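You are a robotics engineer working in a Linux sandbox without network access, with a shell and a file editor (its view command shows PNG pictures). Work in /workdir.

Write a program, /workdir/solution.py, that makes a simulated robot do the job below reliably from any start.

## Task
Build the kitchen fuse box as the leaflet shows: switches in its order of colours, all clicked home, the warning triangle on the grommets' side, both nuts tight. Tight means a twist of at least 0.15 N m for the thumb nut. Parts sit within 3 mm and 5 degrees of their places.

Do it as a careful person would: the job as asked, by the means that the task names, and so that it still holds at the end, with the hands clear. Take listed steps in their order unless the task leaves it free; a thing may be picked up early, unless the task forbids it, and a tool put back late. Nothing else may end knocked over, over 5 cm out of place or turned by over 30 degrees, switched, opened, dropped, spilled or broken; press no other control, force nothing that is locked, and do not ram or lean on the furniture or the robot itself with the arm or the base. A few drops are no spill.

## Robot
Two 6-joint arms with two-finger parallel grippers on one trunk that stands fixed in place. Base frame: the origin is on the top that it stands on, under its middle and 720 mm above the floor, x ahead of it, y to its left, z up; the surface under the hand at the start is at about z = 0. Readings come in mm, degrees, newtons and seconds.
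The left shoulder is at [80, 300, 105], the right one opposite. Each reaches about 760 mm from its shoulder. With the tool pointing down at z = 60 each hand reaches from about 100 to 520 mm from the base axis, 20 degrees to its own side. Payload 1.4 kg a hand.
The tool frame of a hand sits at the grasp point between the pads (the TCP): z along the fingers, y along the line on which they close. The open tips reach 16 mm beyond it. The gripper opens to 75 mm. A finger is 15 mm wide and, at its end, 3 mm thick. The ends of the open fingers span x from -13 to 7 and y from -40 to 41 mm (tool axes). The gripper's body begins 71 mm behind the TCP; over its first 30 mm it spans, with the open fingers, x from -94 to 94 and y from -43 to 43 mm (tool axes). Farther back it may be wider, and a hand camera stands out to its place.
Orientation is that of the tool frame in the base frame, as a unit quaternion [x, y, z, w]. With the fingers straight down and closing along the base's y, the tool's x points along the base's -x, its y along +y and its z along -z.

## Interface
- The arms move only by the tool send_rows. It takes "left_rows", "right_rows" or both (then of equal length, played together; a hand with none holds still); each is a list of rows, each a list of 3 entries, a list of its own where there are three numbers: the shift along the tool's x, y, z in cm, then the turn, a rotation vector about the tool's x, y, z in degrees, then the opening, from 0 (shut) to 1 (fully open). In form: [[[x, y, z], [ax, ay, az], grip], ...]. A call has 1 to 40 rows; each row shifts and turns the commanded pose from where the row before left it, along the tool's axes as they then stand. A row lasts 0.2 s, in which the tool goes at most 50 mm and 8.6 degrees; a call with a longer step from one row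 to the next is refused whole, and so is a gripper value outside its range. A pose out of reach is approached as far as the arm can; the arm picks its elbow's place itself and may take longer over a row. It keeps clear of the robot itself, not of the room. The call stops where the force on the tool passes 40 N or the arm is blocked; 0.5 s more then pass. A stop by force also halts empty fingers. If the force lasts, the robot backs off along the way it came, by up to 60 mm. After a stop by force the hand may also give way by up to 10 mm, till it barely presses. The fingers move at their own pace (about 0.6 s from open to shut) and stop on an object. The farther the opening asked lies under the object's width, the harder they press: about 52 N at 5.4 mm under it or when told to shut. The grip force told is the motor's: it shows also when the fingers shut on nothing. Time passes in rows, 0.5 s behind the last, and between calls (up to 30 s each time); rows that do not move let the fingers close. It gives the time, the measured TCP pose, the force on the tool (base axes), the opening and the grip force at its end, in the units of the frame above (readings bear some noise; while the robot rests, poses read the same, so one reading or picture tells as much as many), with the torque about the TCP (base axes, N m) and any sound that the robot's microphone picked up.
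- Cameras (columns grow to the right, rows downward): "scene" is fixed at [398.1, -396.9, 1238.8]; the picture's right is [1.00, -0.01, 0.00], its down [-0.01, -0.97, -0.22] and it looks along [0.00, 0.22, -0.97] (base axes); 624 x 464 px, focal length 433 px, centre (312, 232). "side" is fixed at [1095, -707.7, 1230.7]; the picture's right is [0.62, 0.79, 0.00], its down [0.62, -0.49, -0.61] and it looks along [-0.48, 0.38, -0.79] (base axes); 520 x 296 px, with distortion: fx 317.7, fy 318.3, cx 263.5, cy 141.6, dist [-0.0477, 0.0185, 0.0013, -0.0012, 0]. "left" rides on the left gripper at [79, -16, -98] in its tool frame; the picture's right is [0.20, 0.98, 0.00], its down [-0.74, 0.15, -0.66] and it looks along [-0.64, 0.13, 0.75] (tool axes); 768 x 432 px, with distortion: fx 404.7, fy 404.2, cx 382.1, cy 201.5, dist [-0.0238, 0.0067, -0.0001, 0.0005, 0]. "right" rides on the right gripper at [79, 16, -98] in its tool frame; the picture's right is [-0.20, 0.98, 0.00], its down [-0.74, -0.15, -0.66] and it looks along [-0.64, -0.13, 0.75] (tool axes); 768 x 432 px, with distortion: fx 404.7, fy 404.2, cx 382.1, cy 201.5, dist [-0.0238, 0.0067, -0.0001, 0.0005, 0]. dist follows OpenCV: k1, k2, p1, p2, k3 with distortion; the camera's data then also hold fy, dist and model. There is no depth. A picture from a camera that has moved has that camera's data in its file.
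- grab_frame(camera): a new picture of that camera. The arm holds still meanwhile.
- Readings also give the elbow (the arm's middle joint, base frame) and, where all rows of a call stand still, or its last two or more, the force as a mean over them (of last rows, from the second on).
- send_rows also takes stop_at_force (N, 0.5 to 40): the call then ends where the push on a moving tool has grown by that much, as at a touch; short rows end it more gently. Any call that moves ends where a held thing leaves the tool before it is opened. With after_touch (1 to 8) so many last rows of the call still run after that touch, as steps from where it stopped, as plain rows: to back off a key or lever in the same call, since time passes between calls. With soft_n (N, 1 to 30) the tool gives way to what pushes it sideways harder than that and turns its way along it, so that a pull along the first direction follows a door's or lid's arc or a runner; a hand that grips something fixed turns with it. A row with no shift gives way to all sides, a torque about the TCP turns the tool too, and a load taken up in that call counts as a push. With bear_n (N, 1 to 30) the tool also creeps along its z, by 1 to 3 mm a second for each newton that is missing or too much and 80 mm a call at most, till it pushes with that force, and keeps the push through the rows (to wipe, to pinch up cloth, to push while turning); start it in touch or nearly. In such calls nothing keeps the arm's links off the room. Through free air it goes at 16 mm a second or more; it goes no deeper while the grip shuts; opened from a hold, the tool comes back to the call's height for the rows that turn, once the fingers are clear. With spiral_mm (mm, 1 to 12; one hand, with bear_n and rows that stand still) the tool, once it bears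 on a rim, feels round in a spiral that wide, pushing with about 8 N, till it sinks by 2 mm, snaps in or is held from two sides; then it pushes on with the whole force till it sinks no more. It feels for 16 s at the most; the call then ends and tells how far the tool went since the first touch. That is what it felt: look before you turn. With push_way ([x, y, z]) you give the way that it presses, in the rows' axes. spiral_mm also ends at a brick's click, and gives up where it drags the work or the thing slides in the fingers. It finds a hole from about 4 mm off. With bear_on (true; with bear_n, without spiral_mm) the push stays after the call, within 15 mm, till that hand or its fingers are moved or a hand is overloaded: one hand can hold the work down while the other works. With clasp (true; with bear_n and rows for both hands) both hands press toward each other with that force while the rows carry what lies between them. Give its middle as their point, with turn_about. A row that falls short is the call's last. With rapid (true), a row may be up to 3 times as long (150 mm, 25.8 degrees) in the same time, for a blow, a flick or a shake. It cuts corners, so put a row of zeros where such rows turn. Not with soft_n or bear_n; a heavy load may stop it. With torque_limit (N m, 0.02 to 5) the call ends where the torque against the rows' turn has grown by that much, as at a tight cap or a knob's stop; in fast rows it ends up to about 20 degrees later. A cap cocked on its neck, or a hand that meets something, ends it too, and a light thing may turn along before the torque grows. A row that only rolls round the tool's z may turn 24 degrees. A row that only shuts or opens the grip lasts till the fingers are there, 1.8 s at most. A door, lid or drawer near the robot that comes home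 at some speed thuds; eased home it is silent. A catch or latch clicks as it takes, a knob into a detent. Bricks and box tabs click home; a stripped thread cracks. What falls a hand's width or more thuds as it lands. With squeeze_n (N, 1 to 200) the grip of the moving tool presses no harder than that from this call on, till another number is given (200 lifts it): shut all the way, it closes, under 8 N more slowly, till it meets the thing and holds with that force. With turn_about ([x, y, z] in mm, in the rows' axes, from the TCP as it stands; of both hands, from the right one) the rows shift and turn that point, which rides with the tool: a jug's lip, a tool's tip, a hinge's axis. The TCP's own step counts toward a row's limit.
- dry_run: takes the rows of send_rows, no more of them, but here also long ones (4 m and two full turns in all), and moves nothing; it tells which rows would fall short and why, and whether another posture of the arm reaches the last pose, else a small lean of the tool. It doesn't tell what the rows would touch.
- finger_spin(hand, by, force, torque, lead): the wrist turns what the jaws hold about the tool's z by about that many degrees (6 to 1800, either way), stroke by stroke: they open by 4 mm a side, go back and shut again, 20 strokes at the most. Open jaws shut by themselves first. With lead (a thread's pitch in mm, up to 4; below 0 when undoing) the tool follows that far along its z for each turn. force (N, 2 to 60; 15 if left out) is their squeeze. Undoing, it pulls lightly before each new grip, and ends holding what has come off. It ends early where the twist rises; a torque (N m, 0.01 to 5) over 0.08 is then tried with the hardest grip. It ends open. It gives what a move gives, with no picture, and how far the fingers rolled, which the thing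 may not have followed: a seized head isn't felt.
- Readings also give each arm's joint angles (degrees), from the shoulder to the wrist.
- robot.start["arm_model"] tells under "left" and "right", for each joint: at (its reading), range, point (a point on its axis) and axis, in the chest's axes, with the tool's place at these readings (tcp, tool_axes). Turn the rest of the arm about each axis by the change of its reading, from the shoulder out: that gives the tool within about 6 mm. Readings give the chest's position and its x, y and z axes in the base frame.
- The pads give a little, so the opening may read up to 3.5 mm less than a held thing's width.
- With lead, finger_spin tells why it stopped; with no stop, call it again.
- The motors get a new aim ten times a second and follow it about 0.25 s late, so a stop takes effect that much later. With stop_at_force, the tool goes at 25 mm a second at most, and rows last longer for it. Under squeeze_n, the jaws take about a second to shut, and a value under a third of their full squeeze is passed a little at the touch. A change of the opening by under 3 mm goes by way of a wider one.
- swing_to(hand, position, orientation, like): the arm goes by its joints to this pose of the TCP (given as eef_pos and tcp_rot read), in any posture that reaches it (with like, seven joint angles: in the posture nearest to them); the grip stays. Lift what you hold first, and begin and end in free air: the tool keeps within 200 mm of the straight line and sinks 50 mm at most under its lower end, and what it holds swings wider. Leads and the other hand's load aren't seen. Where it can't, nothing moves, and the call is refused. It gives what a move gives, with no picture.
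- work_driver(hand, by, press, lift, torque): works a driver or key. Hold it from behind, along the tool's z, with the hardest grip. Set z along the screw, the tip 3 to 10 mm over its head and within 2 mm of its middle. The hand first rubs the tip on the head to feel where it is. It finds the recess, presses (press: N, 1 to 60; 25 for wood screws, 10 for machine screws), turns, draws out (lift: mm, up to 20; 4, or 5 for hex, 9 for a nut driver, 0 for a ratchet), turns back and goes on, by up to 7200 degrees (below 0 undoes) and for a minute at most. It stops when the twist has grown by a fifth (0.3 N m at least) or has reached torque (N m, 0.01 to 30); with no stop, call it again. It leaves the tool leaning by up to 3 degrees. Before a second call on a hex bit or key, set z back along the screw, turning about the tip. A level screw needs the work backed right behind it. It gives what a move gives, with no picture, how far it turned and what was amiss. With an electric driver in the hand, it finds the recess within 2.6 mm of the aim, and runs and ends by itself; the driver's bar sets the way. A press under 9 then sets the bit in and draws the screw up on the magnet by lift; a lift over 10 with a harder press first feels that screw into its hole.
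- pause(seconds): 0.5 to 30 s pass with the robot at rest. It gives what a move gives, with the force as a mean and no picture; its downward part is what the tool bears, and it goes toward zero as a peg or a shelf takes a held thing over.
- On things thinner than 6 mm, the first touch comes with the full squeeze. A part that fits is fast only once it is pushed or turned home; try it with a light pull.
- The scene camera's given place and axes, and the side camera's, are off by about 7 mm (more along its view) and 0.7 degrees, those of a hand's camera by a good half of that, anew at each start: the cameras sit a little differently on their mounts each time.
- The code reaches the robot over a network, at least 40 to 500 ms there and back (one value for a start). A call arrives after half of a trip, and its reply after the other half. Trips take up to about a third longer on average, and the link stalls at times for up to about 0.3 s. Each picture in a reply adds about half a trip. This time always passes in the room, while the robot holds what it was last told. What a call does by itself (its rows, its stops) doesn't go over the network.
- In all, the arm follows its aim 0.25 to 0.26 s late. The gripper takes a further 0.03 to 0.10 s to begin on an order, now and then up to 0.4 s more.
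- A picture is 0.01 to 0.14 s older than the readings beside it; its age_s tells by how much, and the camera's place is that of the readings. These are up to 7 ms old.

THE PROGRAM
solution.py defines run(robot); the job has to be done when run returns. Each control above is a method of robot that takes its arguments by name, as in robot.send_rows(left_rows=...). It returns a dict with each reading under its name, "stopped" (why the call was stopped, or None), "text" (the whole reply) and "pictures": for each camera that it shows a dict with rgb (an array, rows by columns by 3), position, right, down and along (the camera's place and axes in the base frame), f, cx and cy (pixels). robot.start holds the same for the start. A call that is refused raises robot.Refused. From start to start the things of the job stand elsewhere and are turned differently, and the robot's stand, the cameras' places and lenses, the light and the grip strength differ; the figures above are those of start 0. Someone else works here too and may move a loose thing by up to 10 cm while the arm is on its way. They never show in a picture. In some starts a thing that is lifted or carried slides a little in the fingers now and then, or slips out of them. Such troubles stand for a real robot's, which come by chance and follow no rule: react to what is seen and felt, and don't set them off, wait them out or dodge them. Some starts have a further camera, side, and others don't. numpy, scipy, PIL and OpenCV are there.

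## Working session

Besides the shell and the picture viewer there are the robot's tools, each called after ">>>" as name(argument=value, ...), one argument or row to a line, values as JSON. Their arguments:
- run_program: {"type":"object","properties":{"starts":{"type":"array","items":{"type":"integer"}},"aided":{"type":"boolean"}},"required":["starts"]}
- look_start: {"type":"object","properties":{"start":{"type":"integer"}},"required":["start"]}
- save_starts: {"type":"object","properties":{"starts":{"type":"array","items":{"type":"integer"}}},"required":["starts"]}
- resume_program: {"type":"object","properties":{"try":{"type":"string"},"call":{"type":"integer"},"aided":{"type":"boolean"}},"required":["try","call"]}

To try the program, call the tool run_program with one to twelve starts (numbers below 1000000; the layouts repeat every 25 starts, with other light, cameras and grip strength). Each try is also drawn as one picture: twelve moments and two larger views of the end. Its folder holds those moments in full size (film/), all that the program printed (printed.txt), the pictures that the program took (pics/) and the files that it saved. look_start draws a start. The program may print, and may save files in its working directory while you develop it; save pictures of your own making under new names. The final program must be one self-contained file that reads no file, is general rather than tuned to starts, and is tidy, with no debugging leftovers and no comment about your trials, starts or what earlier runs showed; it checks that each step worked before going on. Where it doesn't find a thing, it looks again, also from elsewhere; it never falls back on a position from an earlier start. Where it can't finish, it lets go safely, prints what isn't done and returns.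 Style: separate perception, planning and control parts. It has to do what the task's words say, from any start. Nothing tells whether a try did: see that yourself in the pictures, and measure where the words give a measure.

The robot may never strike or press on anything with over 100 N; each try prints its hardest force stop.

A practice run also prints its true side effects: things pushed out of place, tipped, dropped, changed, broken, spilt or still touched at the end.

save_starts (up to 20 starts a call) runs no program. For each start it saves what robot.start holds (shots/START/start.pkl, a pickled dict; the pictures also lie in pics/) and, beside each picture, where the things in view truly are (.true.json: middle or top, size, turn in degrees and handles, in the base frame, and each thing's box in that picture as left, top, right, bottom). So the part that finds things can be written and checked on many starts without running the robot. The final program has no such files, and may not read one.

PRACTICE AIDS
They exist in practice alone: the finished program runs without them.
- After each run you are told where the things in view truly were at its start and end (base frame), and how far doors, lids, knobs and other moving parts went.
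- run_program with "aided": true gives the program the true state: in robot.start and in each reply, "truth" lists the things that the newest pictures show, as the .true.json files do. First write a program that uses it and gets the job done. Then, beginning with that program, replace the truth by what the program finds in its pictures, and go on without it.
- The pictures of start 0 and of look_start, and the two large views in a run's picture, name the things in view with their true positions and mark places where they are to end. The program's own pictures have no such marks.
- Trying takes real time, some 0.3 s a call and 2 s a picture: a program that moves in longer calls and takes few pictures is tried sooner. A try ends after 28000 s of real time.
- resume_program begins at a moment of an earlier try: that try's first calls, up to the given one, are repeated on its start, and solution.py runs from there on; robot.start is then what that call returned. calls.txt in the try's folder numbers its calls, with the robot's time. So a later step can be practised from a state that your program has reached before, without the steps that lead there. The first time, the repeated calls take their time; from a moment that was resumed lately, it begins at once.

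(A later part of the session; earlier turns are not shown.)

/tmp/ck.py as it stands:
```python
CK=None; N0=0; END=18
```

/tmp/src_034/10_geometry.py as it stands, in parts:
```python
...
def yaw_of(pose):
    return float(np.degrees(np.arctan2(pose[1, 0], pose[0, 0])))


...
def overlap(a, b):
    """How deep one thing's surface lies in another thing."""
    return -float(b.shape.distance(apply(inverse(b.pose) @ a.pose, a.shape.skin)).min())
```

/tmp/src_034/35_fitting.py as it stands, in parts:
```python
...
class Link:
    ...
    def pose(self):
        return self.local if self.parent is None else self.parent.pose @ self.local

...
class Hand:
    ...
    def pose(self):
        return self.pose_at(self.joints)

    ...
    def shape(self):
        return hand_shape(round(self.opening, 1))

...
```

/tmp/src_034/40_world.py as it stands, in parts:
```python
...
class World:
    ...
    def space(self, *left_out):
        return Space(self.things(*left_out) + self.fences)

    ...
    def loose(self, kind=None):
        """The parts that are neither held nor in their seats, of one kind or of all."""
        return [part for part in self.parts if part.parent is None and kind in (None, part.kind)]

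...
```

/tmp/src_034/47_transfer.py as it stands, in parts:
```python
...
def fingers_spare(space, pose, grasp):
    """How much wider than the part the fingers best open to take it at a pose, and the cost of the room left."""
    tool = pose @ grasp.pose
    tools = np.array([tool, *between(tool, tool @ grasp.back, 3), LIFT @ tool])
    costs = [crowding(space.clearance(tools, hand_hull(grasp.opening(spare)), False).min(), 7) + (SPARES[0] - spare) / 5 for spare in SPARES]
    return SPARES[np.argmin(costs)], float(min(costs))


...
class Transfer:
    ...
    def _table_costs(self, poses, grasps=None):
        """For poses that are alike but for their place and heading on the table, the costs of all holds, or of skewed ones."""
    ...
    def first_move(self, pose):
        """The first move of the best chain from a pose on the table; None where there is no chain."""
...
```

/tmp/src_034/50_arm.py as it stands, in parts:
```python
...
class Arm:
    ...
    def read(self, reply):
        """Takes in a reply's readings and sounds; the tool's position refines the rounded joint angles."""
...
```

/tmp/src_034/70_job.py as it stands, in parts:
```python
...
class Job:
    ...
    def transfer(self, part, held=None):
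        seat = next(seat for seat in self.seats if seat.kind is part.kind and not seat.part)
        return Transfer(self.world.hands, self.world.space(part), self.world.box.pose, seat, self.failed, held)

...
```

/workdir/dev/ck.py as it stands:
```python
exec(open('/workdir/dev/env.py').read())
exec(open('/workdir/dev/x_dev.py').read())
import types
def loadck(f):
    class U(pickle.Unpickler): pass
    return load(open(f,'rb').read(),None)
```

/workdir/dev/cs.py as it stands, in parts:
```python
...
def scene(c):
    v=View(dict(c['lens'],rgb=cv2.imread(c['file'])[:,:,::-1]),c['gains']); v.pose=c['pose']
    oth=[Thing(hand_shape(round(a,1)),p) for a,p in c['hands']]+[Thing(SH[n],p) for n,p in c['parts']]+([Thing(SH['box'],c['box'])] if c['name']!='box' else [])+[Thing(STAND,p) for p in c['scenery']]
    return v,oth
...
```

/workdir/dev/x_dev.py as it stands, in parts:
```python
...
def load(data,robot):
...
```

```bash
cd /workdir; export OMP_NUM_THREADS=1 OPENBLAS_NUM_THREADS=1; cat > /tmp/w46.py <<'E'
exec(open('/workdir/dev/ck.py').read())
import sys
def show(r,ck,si):
    job=loadck(f'/workdir/runs/{r}/{ck}.bin'); seat=job.seats[si]; w=job.world
    print('box',w.box.pose[:3,3],'spills',w.spills)
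    for p in w.loose(): print('loose',p.kind.name,p.middle,yaw_of(p.pose),p.pose[2,2],p.score,p.proven,p.leaning)
    for s in w.scenery: print('scenery',s.middle)
    for part in w.loose(seat.kind):
        for f in w.fences:
            lo,hi=f.shape.low,f.shape.high
            d=np.linalg.norm(np.maximum(np.maximum(lo-part.middle,part.middle-hi),0)[:2])
            if d<200: print(' fence',lo,hi,round(d),overlap(part,f))
        t=job.transfer(part); print('table',np.round(t._table_costs(part.pose[None])[0],1)); print('seat',np.round(t.at_seat,1))
        m=t.first_move(part.pose); print(m and (m.way,m.cost,m.hand.side)); print('seat',np.round(t.at_seat,1))
        print([round(fingers_spare(w.space(part),part.pose,g)[1],1) for g in seat.kind.grasps])
        fences=w.fences; w.fences=[]
        m=job.transfer(part).first_move(part.pose); print('nofence',m and (m.way,m.cost,m.hand.side)); w.fences=fences
    for p in w.parts:
        if p.parent is w.box and p.kind.name in('thumb nut','fuse box cover'): print(p.kind.name,p.local[:3,3],yaw_of(p.local))
    return job
if __name__=='__main__':
    show('034_start46','ck_17_1182',17)
E
python3 /tmp/w46.py; ls runs/034_start34/; sed -n 500,552p runs/034_start34/trace.txt | cut -c1-200; cat src/25_kit.py
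```

```text
box [325.89 116.03   0.47] spills [array([343.71, 272.92, 195.38])]
loose comb holder [276.35 382.74   5.72] 89.45730861058354 0.9999972479685256 1.1178484401055393 True False
loose clear window [ 310.83 -129.61    7.26] 111.95830846499177 0.9999606392005579 1.2776063193868172 True False
scenery [581.34 167.55  85.06]
 fence [ 279.38 -174.66    0.  ] [309.38 -44.66  28.  ] 1 3.2791898250579834
 fence [ 309.38 -204.66    0.  ] [339.38 -74.66  28.  ] 0 13.319000244140625
table [inf inf inf inf inf inf inf inf inf inf 0.6 inf 0.2 inf 0.4 inf 0.8 inf inf inf 2.7 inf 1.5 inf 2.  inf inf inf inf inf inf inf inf inf inf inf inf inf inf inf inf inf inf inf inf inf inf inf inf
 inf inf inf inf inf inf inf inf inf inf inf inf inf inf inf inf inf inf inf 0.  0.  0.  0.2 0.2 0.4 0.4 0.8 inf 0.  0.  0.  0.2 0.2 2.4 0.4 inf inf inf inf inf inf inf inf inf inf inf inf inf 0.
 0.1 0.  0.2 inf 0.4 inf 0.8 inf inf inf inf inf inf inf inf inf inf inf inf inf inf inf inf inf inf inf inf inf inf inf inf inf inf inf inf inf inf inf]
seat [[0.5 0.  inf 0.1 inf 0.3 inf 0.6 0.8 0.8 inf 0.  inf 0.1 inf 0.3 inf inf 1.  0.  inf 0.1 inf 0.3 inf 0.6 inf 0.8 inf inf inf inf inf inf inf inf inf inf inf inf 0.  0.1 inf 0.3 inf 0.6 0.8 0.7 inf
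  0.1 inf 0.3 0.6 0.8 0.  0.1 inf 0.3 inf inf inf inf inf inf inf 1.6 inf inf inf inf inf inf inf inf inf inf inf inf inf inf 2.1 inf 0.3 inf 0.6 0.8 inf inf inf inf inf 0.6 inf 0.6 inf 0.8 inf inf
  inf inf inf inf inf 2.1 inf 2.1 inf 3.3 inf inf inf inf inf inf inf inf inf inf inf inf inf inf inf inf inf inf inf inf inf 1.4 0.1 inf 0.3 inf 0.6 0.8]
 [0.8 inf 0.  inf 0.1 inf 0.3 inf inf 0.5 0.  inf 0.1 inf 0.3 inf 0.6 0.8 inf inf inf inf inf inf inf inf inf inf inf 1.  0.  inf 0.1 inf 0.3 inf 0.6 inf 0.8 inf inf inf inf inf 1.6 inf inf 0.  0.1
  inf 0.3 inf inf inf 0.7 inf 0.1 inf 0.3 0.6 0.8 0.  0.1 inf 0.3 inf 0.6 0.8 inf inf inf 2.1 inf 0.3 inf 0.6 0.8 inf inf inf inf inf inf inf inf inf inf inf inf inf inf inf 2.1 inf 2.1 inf 3.3 inf
  inf inf inf inf 0.6 inf 0.6 inf 0.8 inf 1.4 0.1 inf 0.3 inf 0.6 0.8 inf inf inf inf inf inf inf inf inf inf inf inf inf inf inf inf inf inf inf inf inf]]
None
seat [[0.5 0.  inf 0.1 inf 0.3 inf 0.6 0.8 0.8 inf 0.  inf 0.1 inf 0.3 inf inf 1.  0.  inf 0.1 inf 0.3 inf 0.6 inf 0.8 inf inf inf inf inf inf inf inf inf inf inf inf 0.  0.1 inf 0.3 inf 0.6 0.8 0.7 inf
  0.1 inf 0.3 0.6 0.8 0.  0.1 inf 0.3 inf inf inf inf inf inf inf 1.6 inf inf inf inf inf inf inf inf inf inf inf inf inf inf 2.1 inf 0.3 inf 0.6 0.8 inf inf inf inf inf 0.6 inf 0.6 inf 0.8 inf inf
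  inf inf inf inf inf 2.1 inf 2.1 inf 3.3 inf inf inf inf inf inf inf inf inf inf inf inf inf inf inf inf inf inf inf inf inf 1.4 0.1 inf 0.3 inf 0.6 0.8]
 [0.8 inf 0.  inf 0.1 inf 0.3 inf inf 0.5 0.  inf 0.1 inf 0.3 inf 0.6 0.8 inf inf inf inf inf inf inf inf inf inf inf 1.  0.  inf 0.1 inf 0.3 inf 0.6 inf 0.8 inf inf inf inf inf 1.6 inf inf 0.  0.1
  inf 0.3 inf inf inf 0.7 inf 0.1 inf 0.3 0.6 0.8 0.  0.1 inf 0.3 inf 0.6 0.8 inf inf inf 2.1 inf 0.3 inf 0.6 0.8 inf inf inf inf inf inf inf inf inf inf inf inf inf inf inf 2.1 inf 2.1 inf 3.3 inf
  inf inf inf inf 0.6 inf 0.6 inf 0.8 inf 1.4 0.1 inf 0.3 inf 0.6 0.8 inf inf inf inf inf inf inf inf inf inf inf inf inf inf inf inf inf inf inf inf inf]]
[inf, inf, inf, inf, inf, inf, inf, inf, inf, inf, inf, inf, inf, inf, inf, inf, inf, inf, inf, inf, inf, inf, inf, inf, inf, inf, inf, inf, inf, inf, inf, inf, inf, inf, inf, inf, inf, inf, inf, inf, 0.9, 0.9, inf, 0.9, inf, 0.8, 0.8, 0.8, 0.9, 0.9, inf, 0.8, 0.8, 0.9, inf, inf, inf, inf, inf, inf, inf, inf, inf, inf, inf, inf, inf, inf]
nofence ('seat', 1.2413250056491985, 'left')
fuse box cover [-1.07  1.19 36.23] 0.2284872703209922
thumb nut [ 84.9  -63.93  87.36] -0.47586876280932044
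thumb nut [-84.73  64.13  87.31] -0.06856481146456149
calls.txt
ck_0_85.bin
ck_10_463.bin
ck_11_492.bin
ck_12_523.bin
ck_13_572.bin
ck_14_620.bin
ck_15_647.bin
ck_16_842.bin
ck_17_1035.bin
ck_18_1061.bin
ck_1_124.bin
ck_2_172.bin
ck_3_197.bin
ck_4_241.bin
ck_5_276.bin
ck_6_321.bin
ck_7_357.bin
ck_8_388.bin
ck_9_414.bin
film
film.png
log.pkl
pics
printed.txt
solution.py
trace.txt
    [842 t=1886] fit thumb nut edges 0.96 of 84, colours 0.97 [ 0.4   0.1  -0.58 -0.11  0.12  0.12]  
[842 t=1886] === seat 16 thumb nut wall 2428 robot 2212
  [842 t=1886] take thumb nut [ 284. -551.    8.] right slant 0 width 24.4 play 0.0 at [ 0.   0.  21.9]
    [845 t=1894] fit thumb nut edges 0.66 of 68, colours 0.72 [ 2.47 -3.17 -1.66 -0.18 -0.14  2.36]  
    [845 t=1894] FORGET thumb nut [ 286. -553.    8.] 1.02
    [845 t=1894] ADD thumb nut [ 287. -555.    9.] [-0.   0.8 -0.5] 1.11 LEAN 
Trying again, as the thumb nut is not seen where it was.
Trying again, as there is no way to take the thumb nut.
  [845 t=1894] survey 7 []
    [846 t=1894] target [ 291. -483.   15.]
    [850 t=1906] fit fuse box cover edges 0.91 of 153, colours 0.94 [ 0.04 -0.3   0.02  0.03  0.05 -0.01]  est-true [-1.4  0.1 -1.4] yaw -0.1 tilt 0
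  [850 t=1906] surveyed, missing [] wall 2451 robot 2227
Trying again, as there is no way to take the thumb nut.
  [850 t=1906] survey 7 []
    [851 t=1906] target [ 274. -472.   15.]
    [854 t=1916] fit fuse box cover edges 0.67 of 293, colours 0.96 [-0.15  0.19 -0.25 -0.09  0.1  -0.03]  est-true [-1.5  0.1 -1.4] yaw -0.1 tilt 0
  [854 t=1916] surveyed, missing [] wall 2468 robot 2237
Trying again, as there is no way to take the thumb nut.
  [854 t=1916] survey 7 []
    [855 t=1916] target [ 300. -480.   15.]
    [858 t=1926] fit fuse box cover edges 0.89 of 129, colours 0.94 [-0.25  0.14 -0.31 -0.03  0.08 -0.02]  est-true [-1.5  0.2 -1.5] yaw -0.1 tilt 0
  [858 t=1926] surveyed, missing [] wall 2483 robot 2246
Trying again, as there is no way to take the thumb nut.
  [858 t=1926] survey 7 []
    [859 t=1926] target [ 287. -474.   15.]
    [862 t=1936] fit fuse box cover edges 0.59 of 171, colours 0.94 [ 0.14 -0.18  0.13 -0.04  0.08 -0.05]  est-true [-1.6  0.2 -1.4] yaw -0.1 tilt 0
  [862 t=1936] surveyed, missing [] wall 2497 robot 2254
Trying again, as there is no way to take the thumb nut.
  [862 t=1936] survey 7 []
    [863 t=1936] target [ 288. -472.   15.]
    [866 t=1946] fit fuse box cover edges 0.68 of 172, colours 0.94 [-0.09 -0.22  0.1  -0.01  0.05 -0.05]  est-true [-1.6  0.2 -1.4] yaw -0.1 tilt 0
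    [866 t=1946] target [ 199. -492.   15.]
    [869 t=1953] target [ 167. -547.   15.]
    [872 t=1962] fit fuse box cover edges 1.00 of 27, colours 1.00 [-0.09 -0.1  -0.05 -0.01 -0.    0.  ]  est-true [-1.7  0.3 -1.5] yaw -0.1 tilt 0
    [872 t=1962] target [ 103. -607.   15.]
    [876 t=1976] target [ 373. -535.   15.]
    [879 t=1982] fit fuse box cover edges 0.98 of 26, colours 1.00 [ 0.07  0.   -0.01 -0.01  0.   -0.  ]  est-true [-1.7  0.3 -1.5] yaw -0.1 tilt 0
    [879 t=1982] target [ 367. -537.   15.]
    [882 t=1988] fit thumb nut edges 0.20 of 68, colours 0.24 [-3.51  4.56 -0.68  3.17 -2.01 -0.45] BAD 
    [882 t=1988] FORGET thumb nut [ 286. -556.   11.] 0.80
    [882 t=1988] target [ 286. -559.   15.]
    [885 t=1995] fit fuse box cover edges 0.71 of 232, colours 0.93 [ 0.11 -0.15  0.31  0.02 -0.05 -0.03]  est-true [-1.7  0.3 -1.5] yaw -0.2 tilt 0
    [885 t=1995] ADD thumb nut [ 284. -554.    8.] [-0.1  0.9 -0.5] 1.15 LEAN 
  [885 t=1995] surveyed, missing [] wall 2556 robot 2301
Trying again, as there is no way to take the thumb nut.
  [885 t=1995] survey 7 []
    [886 t=1995] target [ 299. -485.   15.]
    [889 t=2006] fit fuse box cover edges 0.79 of 218, colours 0.96 [-0.41  0.37 -0.37 -0.03  0.08 -0.  ]  est-true [-1.7  0.4 -1.5] yaw -0.2 tilt 0
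  [889 t=2006] surveyed, missing [] wall 2572 robot 2310
Trying again, as there is no way to take the thumb nut.
  [889 t=2006] survey 7 []
    [890 t=2006] target [ 292. -482.   15.]
    [893 t=2015] fit fuse box cover edges 0.84 of 216, colours 0.97 [-0.18  0.28 -0.16 -0.02  0.07 -0.01]  est-true [-1.6  0.4 -1.5] yaw -0.1 tilt 0

# ======================================================================================================
# The kit: kinds of parts, how they can be held, and their seats in the leaflet's order
# ======================================================================================================

PITCHES = (0, 11, -11, 22, -22, 33, -33, 45, -45, 55, -55, 66, -66, 78, -78, 90, -90,
           102, -102, 114, -114, 125, -125, 135, -135, 147, -147, 158, -158, 169, -169, 180)


class Grasp:
    """A pose of the tool in a part's frame, with the part's width there and a cost: the lower, the surer.

    A weak grasp lies too far from the part's middle to lift it, but will do to drag it. The way back frees the fingers.
    """

    def __init__(self, pose, width, cost=0.0, weak=False, back=shift(z=-20)):
        self.pose, self.width, self.cost, self.weak, self.back = pose, width, cost, weak, back
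        self.square, self.play = self, 0.0

    def skewed(self, roll, yaw, lie):
        """The same grasp begun askew, wider and high enough over the table, on a part at a pose: it turns square as the fingers shut."""
        grasp = Grasp(self.pose @ about(PAD, turn('x', roll) @ turn('z', yaw)), self.width, self.cost, self.weak, self.back)
        grasp.square, grasp.play = self, 0.4 * (abs(roll) + abs(yaw))
        grasp.pose = shift(*lie[2, :3] * np.clip(2.5 - grasp.headroom(lie, 13), 0, 6)) @ grasp.pose
        return grasp

    def headroom(self, lie, spare):
        """How high the open hand stays over the table, with the part at a pose."""
        hull, tool = hand_hull(self.opening(spare)), lie @ self.pose
        return (hull[:, :3] @ tool[2, :3] + tool[2, 3] - hull[:, 3]).min()

    @property
    def slant(self):
        """Degrees between the fingers and the part's own way down."""
        return float(np.degrees(np.arccos(np.clip(-self.pose[2, 2], -1, 1))))

    def opening(self, spare):
        return min(self.width + self.play + spare, FULL_OPENING)


def pinches(axis, width, spots, cost=0.0, pitches=PITCHES, weak=False):
    """Grasps that close along an axis with the pads on the spots, from both sides and pitched about that axis."""
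    facing = {'x': turn('z', 90), 'y': np.eye(4), 'z': turn('x', 90)}[axis]
    return [Grasp(shift(*spot) @ facing @ turn('z', yaw) @ turn('y', -pitch) @ DOWN @ shift(*-PAD), width, cost, weak)
            for spot in spots for yaw in (0, 180) for pitch in pitches]


class Kind:
    """A kind of part. It may lie on the table turned by any of the tumbles, and looks the same turned by the twins.

    The key is the colour by which it is spotted, and the par is a score that its fits seldom fall under.
    A kind with a holder does not stand steadily without it. The weight is in newtons.
    """

    def __init__(self, name, shape, key, par, grasps, tumbles=(), twins=(0,), count=1, holder=None, weight=0.1):
        self.name, self.shape, self.key, self.par, self.count, self.holder, self.weight = name, shape, key, par, count, holder, weight
        self.twins = [turn('z', angle) for angle in twins]
        self.rests = [self._resting(np.eye(4))] + [self._resting(turn(*tumble)) for tumble in tumbles]
        self.steady = self.rests[1:] if holder else self.rests
        self.lies = [rest @ twin for rest in self.rests for twin in self.twins[:2]]
        self._grasps = grasps
        keyed = np.vstack([solid.corners for solid in shape.solids if (solid.colour == key).all()])
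        self.key_point, self.key_area = (keyed.min(0) + keyed.max(0)) / 2, np.sort(np.ptp(keyed, axis=0))[1:].prod()
        self.family = 'dark' if max(key) < 100 else 'pale' if min(key) > 170 else 'bright'

    def laid(self, pose):
        """The pose at rest on the table that is nearest to a pose."""
        rest = max(self.lies, key=lambda rest: rest[2, :3] @ pose[2, :3])
        return planar(*apply(pose, self.shape.middle)[:2], yaw_of(pose @ inverse(rest))) @ rest

    def leanings(self):
        """Evenly spread ways in which the part may lean on other things, with its lowest corner on the table."""
        return [self._resting(turn('x', tilt) @ turn('z', angle)) for tilt, step in ((0, 360), (18, 45), (42, 30), (68, 22.5), (90, 22.5), (110, 22.5))
                for angle in np.arange(0, 360 / len(self.twins), step)]

    def _resting(self, rotation):
        middle, corners = apply(rotation, self.shape.middle), apply(rotation, self.shape.corners)
        return shift(-middle[0], -middle[1], -corners[:, 2].min()) @ rotation

    def room(self, pose, opening):
        """How far the hand is from the part, with the tool at a pose in the part's frame."""
        hull = hand_hull(opening)
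        return (self.shape.distance(apply(pose, hull[:, :3])) - hull[:, 3]).min()

    def grasps(self):
        """The grasps, raised a little where they graze the part or the table, that leave enough of both pads on the part."""
        pad = np.array([(x, 0, z) for z in np.arange(15, -6, -1) for x in np.arange(6, np.interp(z, *FINGER.T[:2]), -1)])
        kept = []
        for grasp in self._grasps:
            downward = [rest for rest in self.lies if (rest @ grasp.pose)[2, 2] < -0.38]
            if not downward:
                continue
            pose, hull = grasp.pose, hand_hull(grasp.opening(5))
            for rest in downward:
                height = (apply(rest @ pose, hull[:, :3])[:, 2] - hull[:, 3]).min()
                if -3.5 < height < 1.5:
                    pose = shift(*rest[2, :3] * (1.5 - height)) @ pose
            raised = (shift(z=rise) @ pose for rise in np.arange(0, 5, 0.7))
            pose = next((higher for higher in raised if self.room(higher, grasp.opening(5)) > 1.4), None)
            if pose is None:
                continue
            area = min((self.shape.distance(apply(pose, pad + [0, y, 0])) < 0).sum() for y in both(grasp.width / 2 - 1))
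            if area > (3 if grasp.cost > 1 else 25):
                back = next(shift(z=-z) for z in range(20, 120, 6) if self.room(pose @ shift(z=-z), grasp.width / 2) > 7 or z > 110)
                kept.append(Grasp(pose, grasp.width, grasp.cost + 60 / max(area, 25), grasp.weak, back))
        return kept


class Seat:
    """Where a part of a kind belongs in the box, and the offsets from there by which it comes in, farthest first.

    The part goes home in one of three ways: 'click', 'slide' or 'screw'. The spot is where it may be pressed on.
    A part that stops higher above its seat than the catch has missed its way.
    """

    def __init__(self, kind, pose, entry, way, spot, catch=3.2):
        self.kind, self.pose, self.way, self.spot, self.catch = kind, pose, way, np.array(spot, float), catch
        self.entry = [shift(*offset) for offset in entry]
        self.part, self.home = None, False

    def miss(self, pose):
        """The twist, in the box's axes, by which a part at a pose in the box is off this seat."""
        twists = [to_twist(shift(*-self.pose[:3, 3]) @ pose @ inverse(twin)) for twin in self.kind.twins]
        return min(twists, key=lambda twist: np.linalg.norm(twist[3:])) * [1, 1, 1, 1, 1, self.way != 'screw']

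    def takes(self, pose, across, up, angle):
        """Whether a part at a pose in the box is off this seat by less than these bounds."""
        miss = self.miss(pose)
        return np.linalg.norm(miss[:2]) < across and miss[2] < up and np.degrees(np.linalg.norm(miss[3:])) < angle


def module_grasps(poles, top):
    sideways = pinches('x', 18 * poles - 0.6, [(0, 10, 62), (0, 0, 40)] if top > 60 else [(0, 0, 38)], 0.5, PITCHES[:13])
    return sideways + pinches('z', SHOULDER, [(0, y, SHOULDER / 2) for y in both(34)], 0.8)


def switch_kind(name, colour, poles):
    nose = pinches('y', 45, [(x, 0, z) for x in (0, -2.5, 2.5) for z in (68, 63)], 0, PITCHES[:21])
    return Kind(name, switch_shape(colour, poles), colour, 1.35, nose + module_grasps(poles, NOSE_TOP), [('y', 90), ('y', -90)], weight=0.6 * poles)


def surge_base_kind():
    clips = pinches('y', 45.4, [(x, 0, 54) for x in (0, -2.5, 2.5)], 0, PITCHES[:21])
    return Kind('surge protector base', surge_base_shape(), WHITE, 1.45, clips + module_grasps(1, 57), [('y', 90), ('y', -90)], weight=0.4)


def bar_kind(name, colour):
    grasps = pinches('y', 14, [(0, 0, 12)]) + pinches('y', 14, [(x, 0, 12) for x in both(20)], 0.7, PITCHES[:9])
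    grasps += pinches('x', 60, [(0, 0, 10)], 0.5) + pinches('z', 22.2, [(0, 0, 11.1)], 0.8)
    return Kind(name, bar_shape(colour), colour, 1.15, grasps, [('x', 90), ('x', 180)], (0, 180))


def grommet_kind():
    grasps = pinches('y', 12.9, [(0, 0, 13)]) + pinches('x', 31.8, [(0, 0, 13)], 0.5) + pinches('z', 20.3, [(0, 0, 10.15)], 0.8)
    return Kind('cable grommet', grommet_shape(), BLACK, 1.35, grasps, [('x', 90), ('y', 90)], (0, 180), 2)


def comb_kind():
    grasps = pinches('x', 19.6, [(0, 0, 20.5), (0, 0, 22.5)], 0, PITCHES[:23] + (51, -51, 58, -58))
    grasps += pinches('y', 9.6, [(0, 0, 20.5)], 0, PITCHES[:9]) + pinches('z', 13.5, [(x, 0, 6.75) for x in (-45, -27, 27, 45)], 1.5)
    holder = Kind('comb holder', holder_shape(), SHADOW, 1.35, [], [], (0, 180))
    return Kind('busbar comb', comb_shape(), SLATE, 1.22, grasps, [('x', 90)], (0, 180), holder=holder)


def cartridge_kind():
    grasps = pinches('y', 38, [(x, 0, z) for x in (0, -2, 2) for z in (21, 19)], 0, PITCHES[:7])
    grasps += pinches('y', 38, [(0, 0, 15)]) + pinches('x', 17, [(0, 0, 15)], 0.5) + pinches('z', 24, [(0, 0, 12)], 0.8)
    return Kind('surge cartridge', cartridge_shape(), TEAL, 1.4, grasps, [('y', 90), ('x', 90), ('x', 180)], (0, 180))


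def cover_kind():
    grasps = [grasp for x in (0, -25, 25, -50, 50) for grasp in pinches('y', 54.4, [(x, 0, 60)], (x / 30) ** 2, PITCHES[:11])]
    grasps += pinches('x', 3.4, [(x, 0, 60) for x in both(91.9)], 0, PITCHES[:11], True)
    grasps += pinches('y', 54.4, [(x, 0, 60) for x in both(84)], 0, PITCHES[:11], True)
    return Kind('fuse box cover', cover_shape(), YELLOW, 1.35, grasps, weight=2.0)


def nut_kind():
    grasps = [Grasp(turn('z', angle) @ grasp.pose, grasp.width)
              for angle in range(0, 180, 20) for grasp in pinches('y', 24.4, [(0, 0, 10.4)], 0, PITCHES[:11])]
    return Kind('thumb nut', nut_shape(), BLACK, 1.35, grasps, [], range(0, 360, 20), 2)


def window_kind():
    grasps = pinches('y', 10.2, [(0, 0, 13)], 0, PITCHES[:11]) + pinches('x', 38.4, [(0, 0, 13)], 0.5, PITCHES[:11])
    grasps += pinches('y', 54.2, [(x, 0, 6) for x in both(70)], 0, PITCHES[:11], True)
    return Kind('clear window', window_shape(), GREY, 1.6, grasps, [], (0, 180))


def leaflet_seats():
    """The seats of all parts, in the order of the leaflet's steps."""
    bars = bar_kind('blue neutral bar', DEEP_BLUE), bar_kind('green earth bar', DEEP_GREEN)
    seats = [Seat(kind, shift(*pocket, FLOOR + 1), [(0, 0, 22), (0, 0, 10)], 'click', (0, 0, 22.2)) for kind, pocket in zip(bars, POCKETS)]
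    grommet, nut = grommet_kind(), nut_kind()
    seats += [Seat(grommet, shift(*notch, FLOOR + 1), [(0, 0, 34), (0, 0, 25)], 'slide', (0, 0, 20.3)) for notch in NOTCHES]
    row = [switch_kind('red main switch', RED, 2), surge_base_kind(), switch_kind('black leakage switch', BLACK, 2)]
    row += [switch_kind(name + ' breaker', colour, 1) for name, colour in
            (('purple', PURPLE), ('blue', BLUE), ('yellow', YELLOW), ('orange', ORANGE), ('green', GREEN))]
    for kind, x in zip(row, (-72, -45, -18, 9, 27, 45, 63, 81)):
        entry = [(10, 0, 39), (0, 0, 32)] if x > 70 else [(10, 0, 31 if x > 60 else 21), (0, 0, 9)]
        seats.append(Seat(kind, shift(x, 0, RAIL), entry, 'click', (0, 0, SHOULDER) if kind is row[1] else (0, 10, NOSE_TOP)))
    seats.append(Seat(comb_kind(), shift(36, SOCKET_Y, RAIL + SHOULDER - 8.8), [(0, -6, 24), (0, 0, 13)], 'slide', (0, 0, 25.6)))
    seats.append(Seat(cartridge_kind(), shift(-45, 0, RAIL + SHOULDER), [(0, 0, 38), (0, 0, 28)], 'click', (0, 0, 24), 7.5))
    seats.append(Seat(cover_kind(), shift(z=WALL_TOP), [(0, 0, 72), (0, 0, 22)], 'slide', (0, -42, COVER_TOP)))
    seats += [Seat(nut, shift(*stud, WALL_TOP + COVER_TOP), [(0, 0, 22), (0, 0, 16)], 'screw', (0, 0, NUT_HEIGHT), 9.5) for stud in STUDS]
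    seats.append(Seat(window_kind(), shift(z=WALL_TOP + COLLAR_TOP - 4.5), [(0, 0, 18), (0, 0, 9)], 'click', (0, 0, 17.5)))
    return seats
```

```bash
cd /workdir; python3 - <<'E'
import json,glob,collections
c=collections.Counter(); sz={}
for f in glob.glob('shots/*/pics/*scene.true.json')+glob.glob('shots/*/*scene.true.json'):
    d=json.load(open(f))
    for t in (d if isinstance(d,list) else d.get('things',[])):
        c[t['name']]+=1; sz[t['name']]=t.get('size')
for k,v in c.most_common(): print(v,k,sz[k])
E
grep -n "window\|surveyed" runs/034_start46/trace.txt | head -20 | cut -c1-200; cat src/45_space.py; grep -n "def overlap" -A8 src/10_geometry.py
```

```text
90 cable grommet [32.0, 13.0, 20.0]
45 busbar comb [106.0, 10.0, 26.0]
45 fuse box cover [210.0, 170.0, 68.0]
45 red main switch [36.0, 82.0, 81.0]
45 surge protector base [18.0, 82.0, 58.0]
45 black leakage switch [36.0, 82.0, 81.0]
45 purple hob breaker [18.0, 82.0, 81.0]
45 blue oven breaker [18.0, 82.0, 81.0]
45 yellow socket breaker [18.0, 82.0, 81.0]
45 orange fridge breaker [18.0, 82.0, 81.0]
45 green light breaker [18.0, 82.0, 81.0]
45 surge cartridge [17.0, 38.0, 24.0]
45 blue neutral bar [60.0, 14.0, 23.0]
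45 green earth bar [60.0, 14.0, 23.0]
45 clear window [189.0, 54.0, 18.0]
61:  [152 t=396] surveyed, missing ['busbar comb', 'clear window', 'comb holder'] wall 519 robot 393
271:  [471 t=1042] surveyed, missing ['clear window'] wall 1361 robot 1176
478:    [850 t=1840] ADD clear window [ 303. -125.    6.] [0. 0. 1.] 1.28  est-true [-9.2 -0.1 -2.5] yaw -0.9 tilt 0
500:    [885 t=1920] fit clear window edges 0.15 of 177, colours 0.88 [-0.29 -0.38  0.21  0.06  0.01  0.  ] BAD est-true [-6.7  0.  -1.9] yaw -0.1 tilt 0
644:[1182 t=2598] === seat 17 clear window wall 3193 robot 2914
645:Trying again, as there is no way to take the clear window.
649:  [1194 t=2625] surveyed, missing [] wall 3217 robot 2934
650:Trying again, as there is no way to take the clear window.
654:  [1198 t=2632] surveyed, missing [] wall 3226 robot 2940
655:Trying again, as there is no way to take the clear window.
659:  [1202 t=2639] surveyed, missing [] wall 3235 robot 2946
660:Trying again, as there is no way to take the clear window.
664:  [1206 t=2645] surveyed, missing [] wall 3243 robot 2951
665:Trying again, as there is no way to take the clear window.
669:  [1210 t=2651] surveyed, missing [] wall 3251 robot 2956
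670:Trying again, as there is no way to take the clear window.
674:  [1214 t=2657] surveyed, missing [] wall 3259 robot 2962
675:Trying again, as there is no way to take the clear window.
679:  [1218 t=2664] surveyed, missing [] wall 3268 robot 2968
680:Trying again, as there is no way to take the clear window.

# ======================================================================================================
# Planning: free space and paths
# ======================================================================================================


class Space:
    """The table and the things on it, as obstacles."""

    FAR = 30.0

    def __init__(self, things):
        self.things = []
        for thing in things:
            corners = apply(thing.pose, thing.shape.corners)
            self.things.append((thing.shape, inverse(thing.pose).astype(np.float32), corners.min(0), corners.max(0)))

    def room(self, centres, radii, table=True):
        """For each set of balls, with centres given as sets by 3 by balls, the least distance from the obstacles."""
        centres, radii = centres.astype(np.float32), radii.astype(np.float32)
        lows, highs = (centres - radii).min(2), (centres + radii).max(2)
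        result = np.minimum(lows[:, 2], self.FAR) if table else np.full(len(centres), self.FAR, np.float32)
        for shape, inward, low, high in self.things:
            near = np.flatnonzero(np.maximum(lows - high, low - highs).max(1) < result)
            if len(near):
                local = inward[:3, :3] @ centres[near] + inward[:3, 3:]
                middle, half = (v[:, None].astype(np.float32) for v in (shape.middle, shape.high - shape.middle))
                rows, which = np.nonzero((np.abs(local - middle) - half).max(1) - radii < result[near, None])
                if len(rows):
                    np.minimum.at(result, near[rows], shape.distance(local[rows, :, which]) - radii[which])
        return result.astype(float)

    def clearance(self, poses, balls, table=True):
        """For each pose, the least distance from the obstacles of balls (x, y, z, radius) that ride with it."""
        columns = np.vstack([balls.T[:3], np.ones(len(balls))], dtype=np.float32)
        return self.room(poses[:, :3].astype(np.float32) @ columns, balls[:, 3], table)


PARKED = np.array([-55, -20, 92, 72, 90, 0.0])
LINK_RADII = np.array([42, 42, 52, 48, 42, 42, 42, 45.0])


def link_centres(points):
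    """Centres of balls that cover the upper arm and the forearm, from the points on the joints' axes."""
    return np.stack([points[..., joint, :] + share * (points[..., joint + 1, :] - points[..., joint, :])
                     for joint, shares in ((1, (0.5, 0.75, 1)), (2, (0.2, 0.4, 0.6, 0.8, 1))) for share in shares], -2)


def from_rod(centres, start, end):
    along = (end - start)[..., None, :]
    share = np.clip(((centres - start[..., None, :]) * along).sum(-1) / (along ** 2).sum(-1), 0, 1)
    return np.linalg.norm(centres - start[..., None, :] - share[..., None] * along, axis=-1)


def body_clearance(model, joints, opening):
    """For an array of postures, about how far the arm is from its own body, the mast and the other arm when parked."""
    tool, points, _ = model.chain(joints)
    # A ball is x, y, z, radius and the share of the opening by which it moves along y.
    pairs = [(1, 10, 6, 12, 0.5), (-10, 2, -44, 26, 0.5), (-8, 43, -55, 30, 0), (-66, 40, -64, 34, 0)]
    balls = np.array([(x, side * y, z, radius, side * share) for x, y, z, radius, share in pairs for side in (-1, 1)]
                     + [(-37, 0, -123, 38, 0), (81, 17 if model.side == 'right' else -17, -110, 27, 0)])
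    centres = apply(tool, balls[:, :3]) + (np.reshape(opening, (-1, 1)) * balls[:, 4])[..., None] * tool[:, None, :3, 1]
    plates = [np.linalg.norm(np.maximum(np.abs(centres - model.base * [1, side, 1] + [3, 0, 0]) - [32, 104, 54], 0), axis=-1) for side in (1, -1)]
    own = plates + [from_rod(centres, np.array([0, 0, -50.0]), np.array([0, 0, 45.0])) - 45,
                    np.linalg.norm(centres - points[:, 1:2], axis=-1) - 40, from_rod(centres, points[:, 1], points[:, 2]) - 28]
    centres, radii = np.concatenate([centres, points[:, 4:], link_centres(points)], 1), np.r_[balls[:, 3], 45, 45, LINK_RADII]
    other = model.chain(PARKED)[1] * [1, -1, 1]
    foreign = [np.linalg.norm(centres[..., :2], axis=-1) - 20] + [from_rod(centres, *other[i:i + 2]) - 60 for i in (1, 2)]
    return np.minimum((np.min(own, 0) - balls[:, 3]).min(1), (np.min(foreign, 0) - radii).min(1))


def strain(hand, poses, opening):
    """For an array of tool poses, a cost that grows near the joints' limits and the robot's body; inf beyond them."""
    joints = hand.readings_for(poses)
    leeway = hand.model.leeway(joints)
    cost = np.full(leeway.shape, np.inf)
    reached = (leeway > 2.5) & (joints[..., 2] > 14)
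    body = body_clearance(hand.model, joints[reached], np.broadcast_to(opening, cost.shape)[reached])
    stretch = np.maximum(45 - joints[reached][:, 2], 0) / 20
    cost[reached] = np.where(body > 8, (np.maximum(9 - leeway[reached], 0) / 4) ** 2 + (np.maximum(24 - body, 0) / 8) ** 2 + stretch, np.inf)
    return cost


def swept(hand, a, b):
    """How far the hand and its load move between postures, roughly."""
    first, second = hand.model.forward(a), hand.model.forward(b)
    return np.linalg.norm(first[..., :3, 3] - second[..., :3, 3], axis=-1) + 1.5 * np.abs(a - b).max(-1)


def leaned(hand, pose, limit=45, leeway=4):
    """The posture for a pose, with the fingers leaning outward about the tool's point as little as reach demands."""
    axis = np.cross(unit((pose[:3, 3] - hand.model.base) * [1, 1, 0]), [0, 0, 1])
    joints = hand.readings_for(np.array([about(pose[:3, 3], turn(axis, angle)) @ pose for angle in np.linspace(0, limit, 16)]))
    reached = np.concatenate([np.flatnonzero(hand.model.leeway(joints) > least) for least in (leeway, 1)])
    return joints[reached[0]] if len(reached) else None


def stepping_stones(hand, start, goal, spare, seed):
    """Postures above both ends of a path and high over the table, and a number of spare ones at random."""
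    stones = []
    for joints in (start, goal):
        pose = hand.pose_at(joints)
        inward = unit((hand.model.base - pose[:3, 3]) * [1, 1, 0])
        for rise, back in ((15, 0), (35, 0), (65, 0), (100, 0), (135, 0), (35, 40), (80, 70), (120, 120), (70, -50)):
            stones.append(leaned(hand, shift(*(inward * back + [0, 0, rise])) @ pose))
        stones.append(leaned(hand, pose @ shift(z=-45)))
    for share, middle in itertools.product((0, 0.5, 1), ([-15, 98, 72, 90], [-5, 75, 72, 90], [10, 62, 72, 90])):
        ends = start + share * (goal - start)
        stones.append(np.r_[ends[0], middle, ends[5]])
    stones = np.array([stone for stone in stones if stone is not None])
    random = np.random.default_rng(seed)
    pool = np.vstack([stones, start, goal])
    extra = pool[random.integers(len(pool), size=spare)] + random.normal(size=(spare, 6)) * [8, 8, 8, 10, 10, 20]
    stones = np.vstack([stones, extra])
    return stones[hand.model.leeway(stones) > 3]


def find_path(hand, space, balls, opening, goal):
    """Postures, one for each row of a call, that take the hand and its load to a goal; None where none is found.

    The path keeps a margin that grows with the distance from its ends, and it is slower where room is scarce.
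    """
    def room(joints):
        links = link_centres(hand.model.chain(joints)[1]).swapaxes(1, 2)
        return np.min([space.clearance(hand.pose_at(joints), balls), space.room(links, LINK_RADII),
                       np.maximum(body_clearance(hand.model, joints, opening) - 2, -1)], 0)

    def needed(joints):
        return np.min([np.minimum(0.6 * own, own - 0.5) + 0.12 * swept(hand, joints, end) for own, end in zip(own_room, ends)]
                      + [np.full(len(joints), 13.0)], 0)

    def leg(a, b):
        return a + np.linspace(0, 1, int(swept(hand, a, b) / 7) + 2)[:, None] * (b - a)

    ends = np.array([hand.joints, goal])
    own_room = room(ends)
    for spare in (0, 60, 250):
        stones = stepping_stones(hand, *ends, spare, spare)
        nodes = np.vstack([ends, stones[room(stones) > needed(stones)]])
        costs = swept(hand, nodes[:, None], nodes[None]) + 25
        checked = np.zeros(costs.shape, bool)
        for _ in range(250):
            lengths, before = dijkstra(costs, indices=0, return_predecessors=True)
            if lengths[1] > 1e5:
                break
            route = [1]
            while route[0] != 0:
                route.insert(0, before[route[0]])
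            open_legs = [(i, j) for i, j in zip(route, route[1:]) if not checked[i, j]]
            if not open_legs:
                postures = np.vstack([leg(nodes[i], nodes[j]) for i, j in zip(route, route[1:])])
                return paced(hand, postures, room(postures))
            for i, j in open_legs:
                postures = leg(nodes[i], nodes[j])
                free = room(postures)
                costs[i, j] = costs[j, i] = costs[i, j] * (1 + np.maximum(25 - free, 0).mean() / 10) if (free > needed(postures)).all() else 1e6
                checked[i, j] = checked[j, i] = True
    return None


def paced(hand, postures, room):
    """A path's postures spaced out in time: slowly at its ends and corners and near obstacles."""
    steps = swept(hand, postures[:-1], postures[1:])
    done = np.cumsum(steps)
    corners = np.r_[0, done[steps < 1e-6], done[-1]]
    speed = np.minimum(6 + 1.4 * np.maximum(room[1:], 0), 12 + 0.6 * np.abs(done[:, None] - corners).min(1))
    clock = np.r_[0, np.cumsum(np.maximum(steps / speed, np.abs(np.diff(postures, axis=0)).max(1) / 7) + 1e-6)]
    times = np.linspace(0, clock[-1], int(clock[-1]) + 2)[1:]
    return np.array([np.interp(times, clock, column) for column in postures.T]).T

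231:def overlap(a, b):
232-    """How deep one thing's surface lies in another thing."""
233-    return -float(b.shape.distance(apply(inverse(b.pose) @ a.pose, a.shape.skin)).min())
234-
```

```bash
cd /workdir; export OMP_NUM_THREADS=1 OPENBLAS_NUM_THREADS=1; sed -n 552,575p runs/034_start34/trace.txt | cut -c1-200; ls runs/034_start34/pics | grep -E "^(84[0-9]|88[0-9])" | head -20; ls runs/034_start34/pics | tail -5; grep -n "FORGET" runs/034_start34/trace.txt | cut -c1-150; cat dev/pr.py | head -60
```

```text
    [893 t=2015] fit fuse box cover edges 0.84 of 216, colours 0.97 [-0.18  0.28 -0.16 -0.02  0.07 -0.01]  est-true [-1.6  0.4 -1.5] yaw -0.1 tilt 0
    [893 t=2015] FORGET thumb nut [ 284. -554.    8.] 1.05
    [893 t=2015] ADD thumb nut [ 287. -556.    8.] [-0.   0.7 -0.7] 1.13 LEAN 
    [893 t=2015] target [ 145. -484.   15.]
    [896 t=2025] FORGET thumb nut [ 287. -555.   10.] 1.13
    [896 t=2025] ADD thumb nut [ 285. -552.    8.] [0. 0. 1.] 0.97  
    [896 t=2025] target [ 149. -487.   15.]
  [899 t=2033] surveyed, missing [] wall 2601 robot 2330
  [899 t=2033] take thumb nut [ 285. -553.    8.] right slant 0 width 24.4 play 0.0 at [-0.   0.  21.9]
    [902 t=2041] fit thumb nut edges 0.57 of 82, colours 0.71 [ 0.96 -1.11 -1.15  0.1  -0.02 -0.05]  
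    [905 t=2047] fit thumb nut edges 0.54 of 82, colours 0.69 [-0.17 -1.23 -1.29  0.06  0.27  0.03]  
    settled 0.48 [906 t=2049] off  F [0.4, -0.4, 0.0] w 37.6 []
    settled 0.80 [907 t=2052] off  F [-0.4, -0.3, -0.4] w 37.6 []
  [908 t=2053] width 23.3
  [908 t=2053] insert
    [912 t=2064] fit fuse box cover edges 0.73 of 328, colours 0.98 [ 0.52 -0.1   0.36  0.04  0.05 -0.  ]  est-true [-1.6  0.4 -1.4] yaw -0.1 tilt 0
    [912 t=2064] fit thumb nut edges 0.79 of 57, colours 0.93 [ 0.84 -0.97 -0.7  -0.14  0.    0.06]  
    [914 t=2066] fit fuse box cover edges 0.74 of 311, colours 0.95 [0.05 0.17 0.16 0.03 0.15 0.01]  est-true [-1.6  0.3 -1.3] yaw -0.1 tilt 0
    [914 t=2066] fit thumb nut edges 0.82 of 57, colours 0.93 [ 0.34 -0.45 -0.75 -0.11  0.08  0.1 ]  
    settled 0.97 [916 t=2070] off [   0.27    0.4    16.12    0.08    0.14 -124.69] F [-0.6, 0.5, -0.2] w 23.3 []
    push 3 [918 t=2075] off [  -0.54   -0.85    6.7    -0.39    0.11 -124.01] F [-0.6, 0.6, 0.8] w 23.3 []
    sweep 32 twist 0.09 M [-0.01, -0.17, 0.09] j6 112 18.0 [920 t=2084] off [-0.58 -1.38  5.66  0.05 -0.13 -3.47] F [2.7, -2.0, 5.6] w 24.0 []
  [923 t=2089] SEATED thumb nut False [-0.98 -0.44  6.16  0.24 -0.01 -0.  ]
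    [926 t=2093] fit fuse box cover edges 0.83 of 268, colours 0.99 [-0.32  0.24 -0.39 -0.1   0.06  0.03]  est-true [-1.6  0.4 -1.3] yaw -0.1 tilt 0
841_right.json
841_right.png
988_right.png
991_right.json
991_right.png
994_right.json
994_right.png
393:    [653 t=1460] FORGET thumb nut [ 238. -526.    8.] 1.15
399:    [661 t=1474] FORGET thumb nut [ 288. -555.    9.] 0.92
404:    [664 t=1482] FORGET thumb nut [ 288. -557.    6.] 0.80
414:    [679 t=1516] FORGET thumb nut [ 286. -554.    8.] 0.99
420:    [682 t=1525] FORGET thumb nut [ 282. -556.    7.] 0.90
504:    [845 t=1894] FORGET thumb nut [ 286. -553.    8.] 1.02
539:    [882 t=1988] FORGET thumb nut [ 286. -556.   11.] 0.80
553:    [893 t=2015] FORGET thumb nut [ 284. -554.    8.] 1.05
556:    [896 t=2025] FORGET thumb nut [ 287. -555.   10.] 1.13
"""pr.py RUN.. : perception-only replay of a survey run"""
exec(open('/workdir/dev/ck.py').read())
class Log:
    Refused=Exception
    def __init__(s,d):
        s.log=pickle.load(open(d+'/log.pkl','rb')); s.start=s.log[0][2]; s.n=0; s.t=0; s.wall=0; s.seen=list(s.start.get('truth') or [])
        pics=sorted((f for f in glob.glob(d+'/pics/*.png') if not f.split('/')[-1].startswith('000')),key=lambda f:int(f.split('/')[-1].split('_')[0]))
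        s.pics=dict(zip([i for i,l in enumerate(s.log) if l[0]=='grab_frame'],pics))
        for l in s.log[1:]:
            for t in (l[2].get('truth') or []) if l[0]=='grab_frame' else []:
                if not any(u['name']==t['name'] and (t['name'] not in('thumb nut','cable grommet') or np.linalg.norm(np.subtract(u['centre'],t['centre']))<15) for u in s.seen): s.seen.append(t)
    def swing_to(s,**k): return s.start
    def grab_frame(s,camera):
        assert camera in s.pics[s.n]
        return {'pictures':{camera:dict(s.start['pictures'][camera],rgb=cv2.imread(s.pics[s.n])[:,:,::-1])}}
def views(d):
    """yields (job, view) for each survey view"""
    r=Log(d); job=Job(r); D.update(r=r,job=job,t0=time.time(),quiet=1); w=job.world; scenes=0
    for i,(m,a,o,_) in enumerate(r.log):
        r.n=i
        if i==0 or o=='refused': continue
        if m!='grab_frame':
            side=a.get('hand') or ('left' if 'left_rows' in a else 'right'); job.workers[w.hands[side=='right']].arm.read(o); continue
        c=a['camera']
        if c=='scene':
            scenes+=1; v=w.view(c)
            if scenes==1:
                p=find_box(v,v.arms+w.fixtures); w.box=Piece(w.belief,base_shape(),p,on_table(p,30,5)); w.refine(v,w.box)
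            elif scenes==2: w.refine(v,w.box); w.scenery=find_stands(v,w.box.pose,v.arms+w.things())
            if scenes>1: yield job,v
            continue
        v=w.look(w.hands[c=='right'])
        if scenes<2:
            g=find_box(v,w.screens(w.box),w.box.pose)
            if g is not None: w.refine(v,w.box,g)
        else:
            w.refine(v,w.box); v.file=r.pics[i]; yield job,v
if __name__=='__main__':
    install()
    for d in sys.argv[1:]:
        k=0; W=[]; last=int(glob.glob(d+'/ck_0_*')[0][:-4].split('_')[-1])
        for job,v in views(d):
            if hasattr(v,'file'):
                t0=time.time(); k+=1; Review(job.world,v,W); print(k,v.file[-14:],f'{time.time()-t0:.1f}s')
                if not job.world.unsure(job.kinds) or D['r'].n>=last-1: break
            W.append(v)
        report(job); print('missing',[k.name for k in job.world.missing(job.world.kinds)])
```

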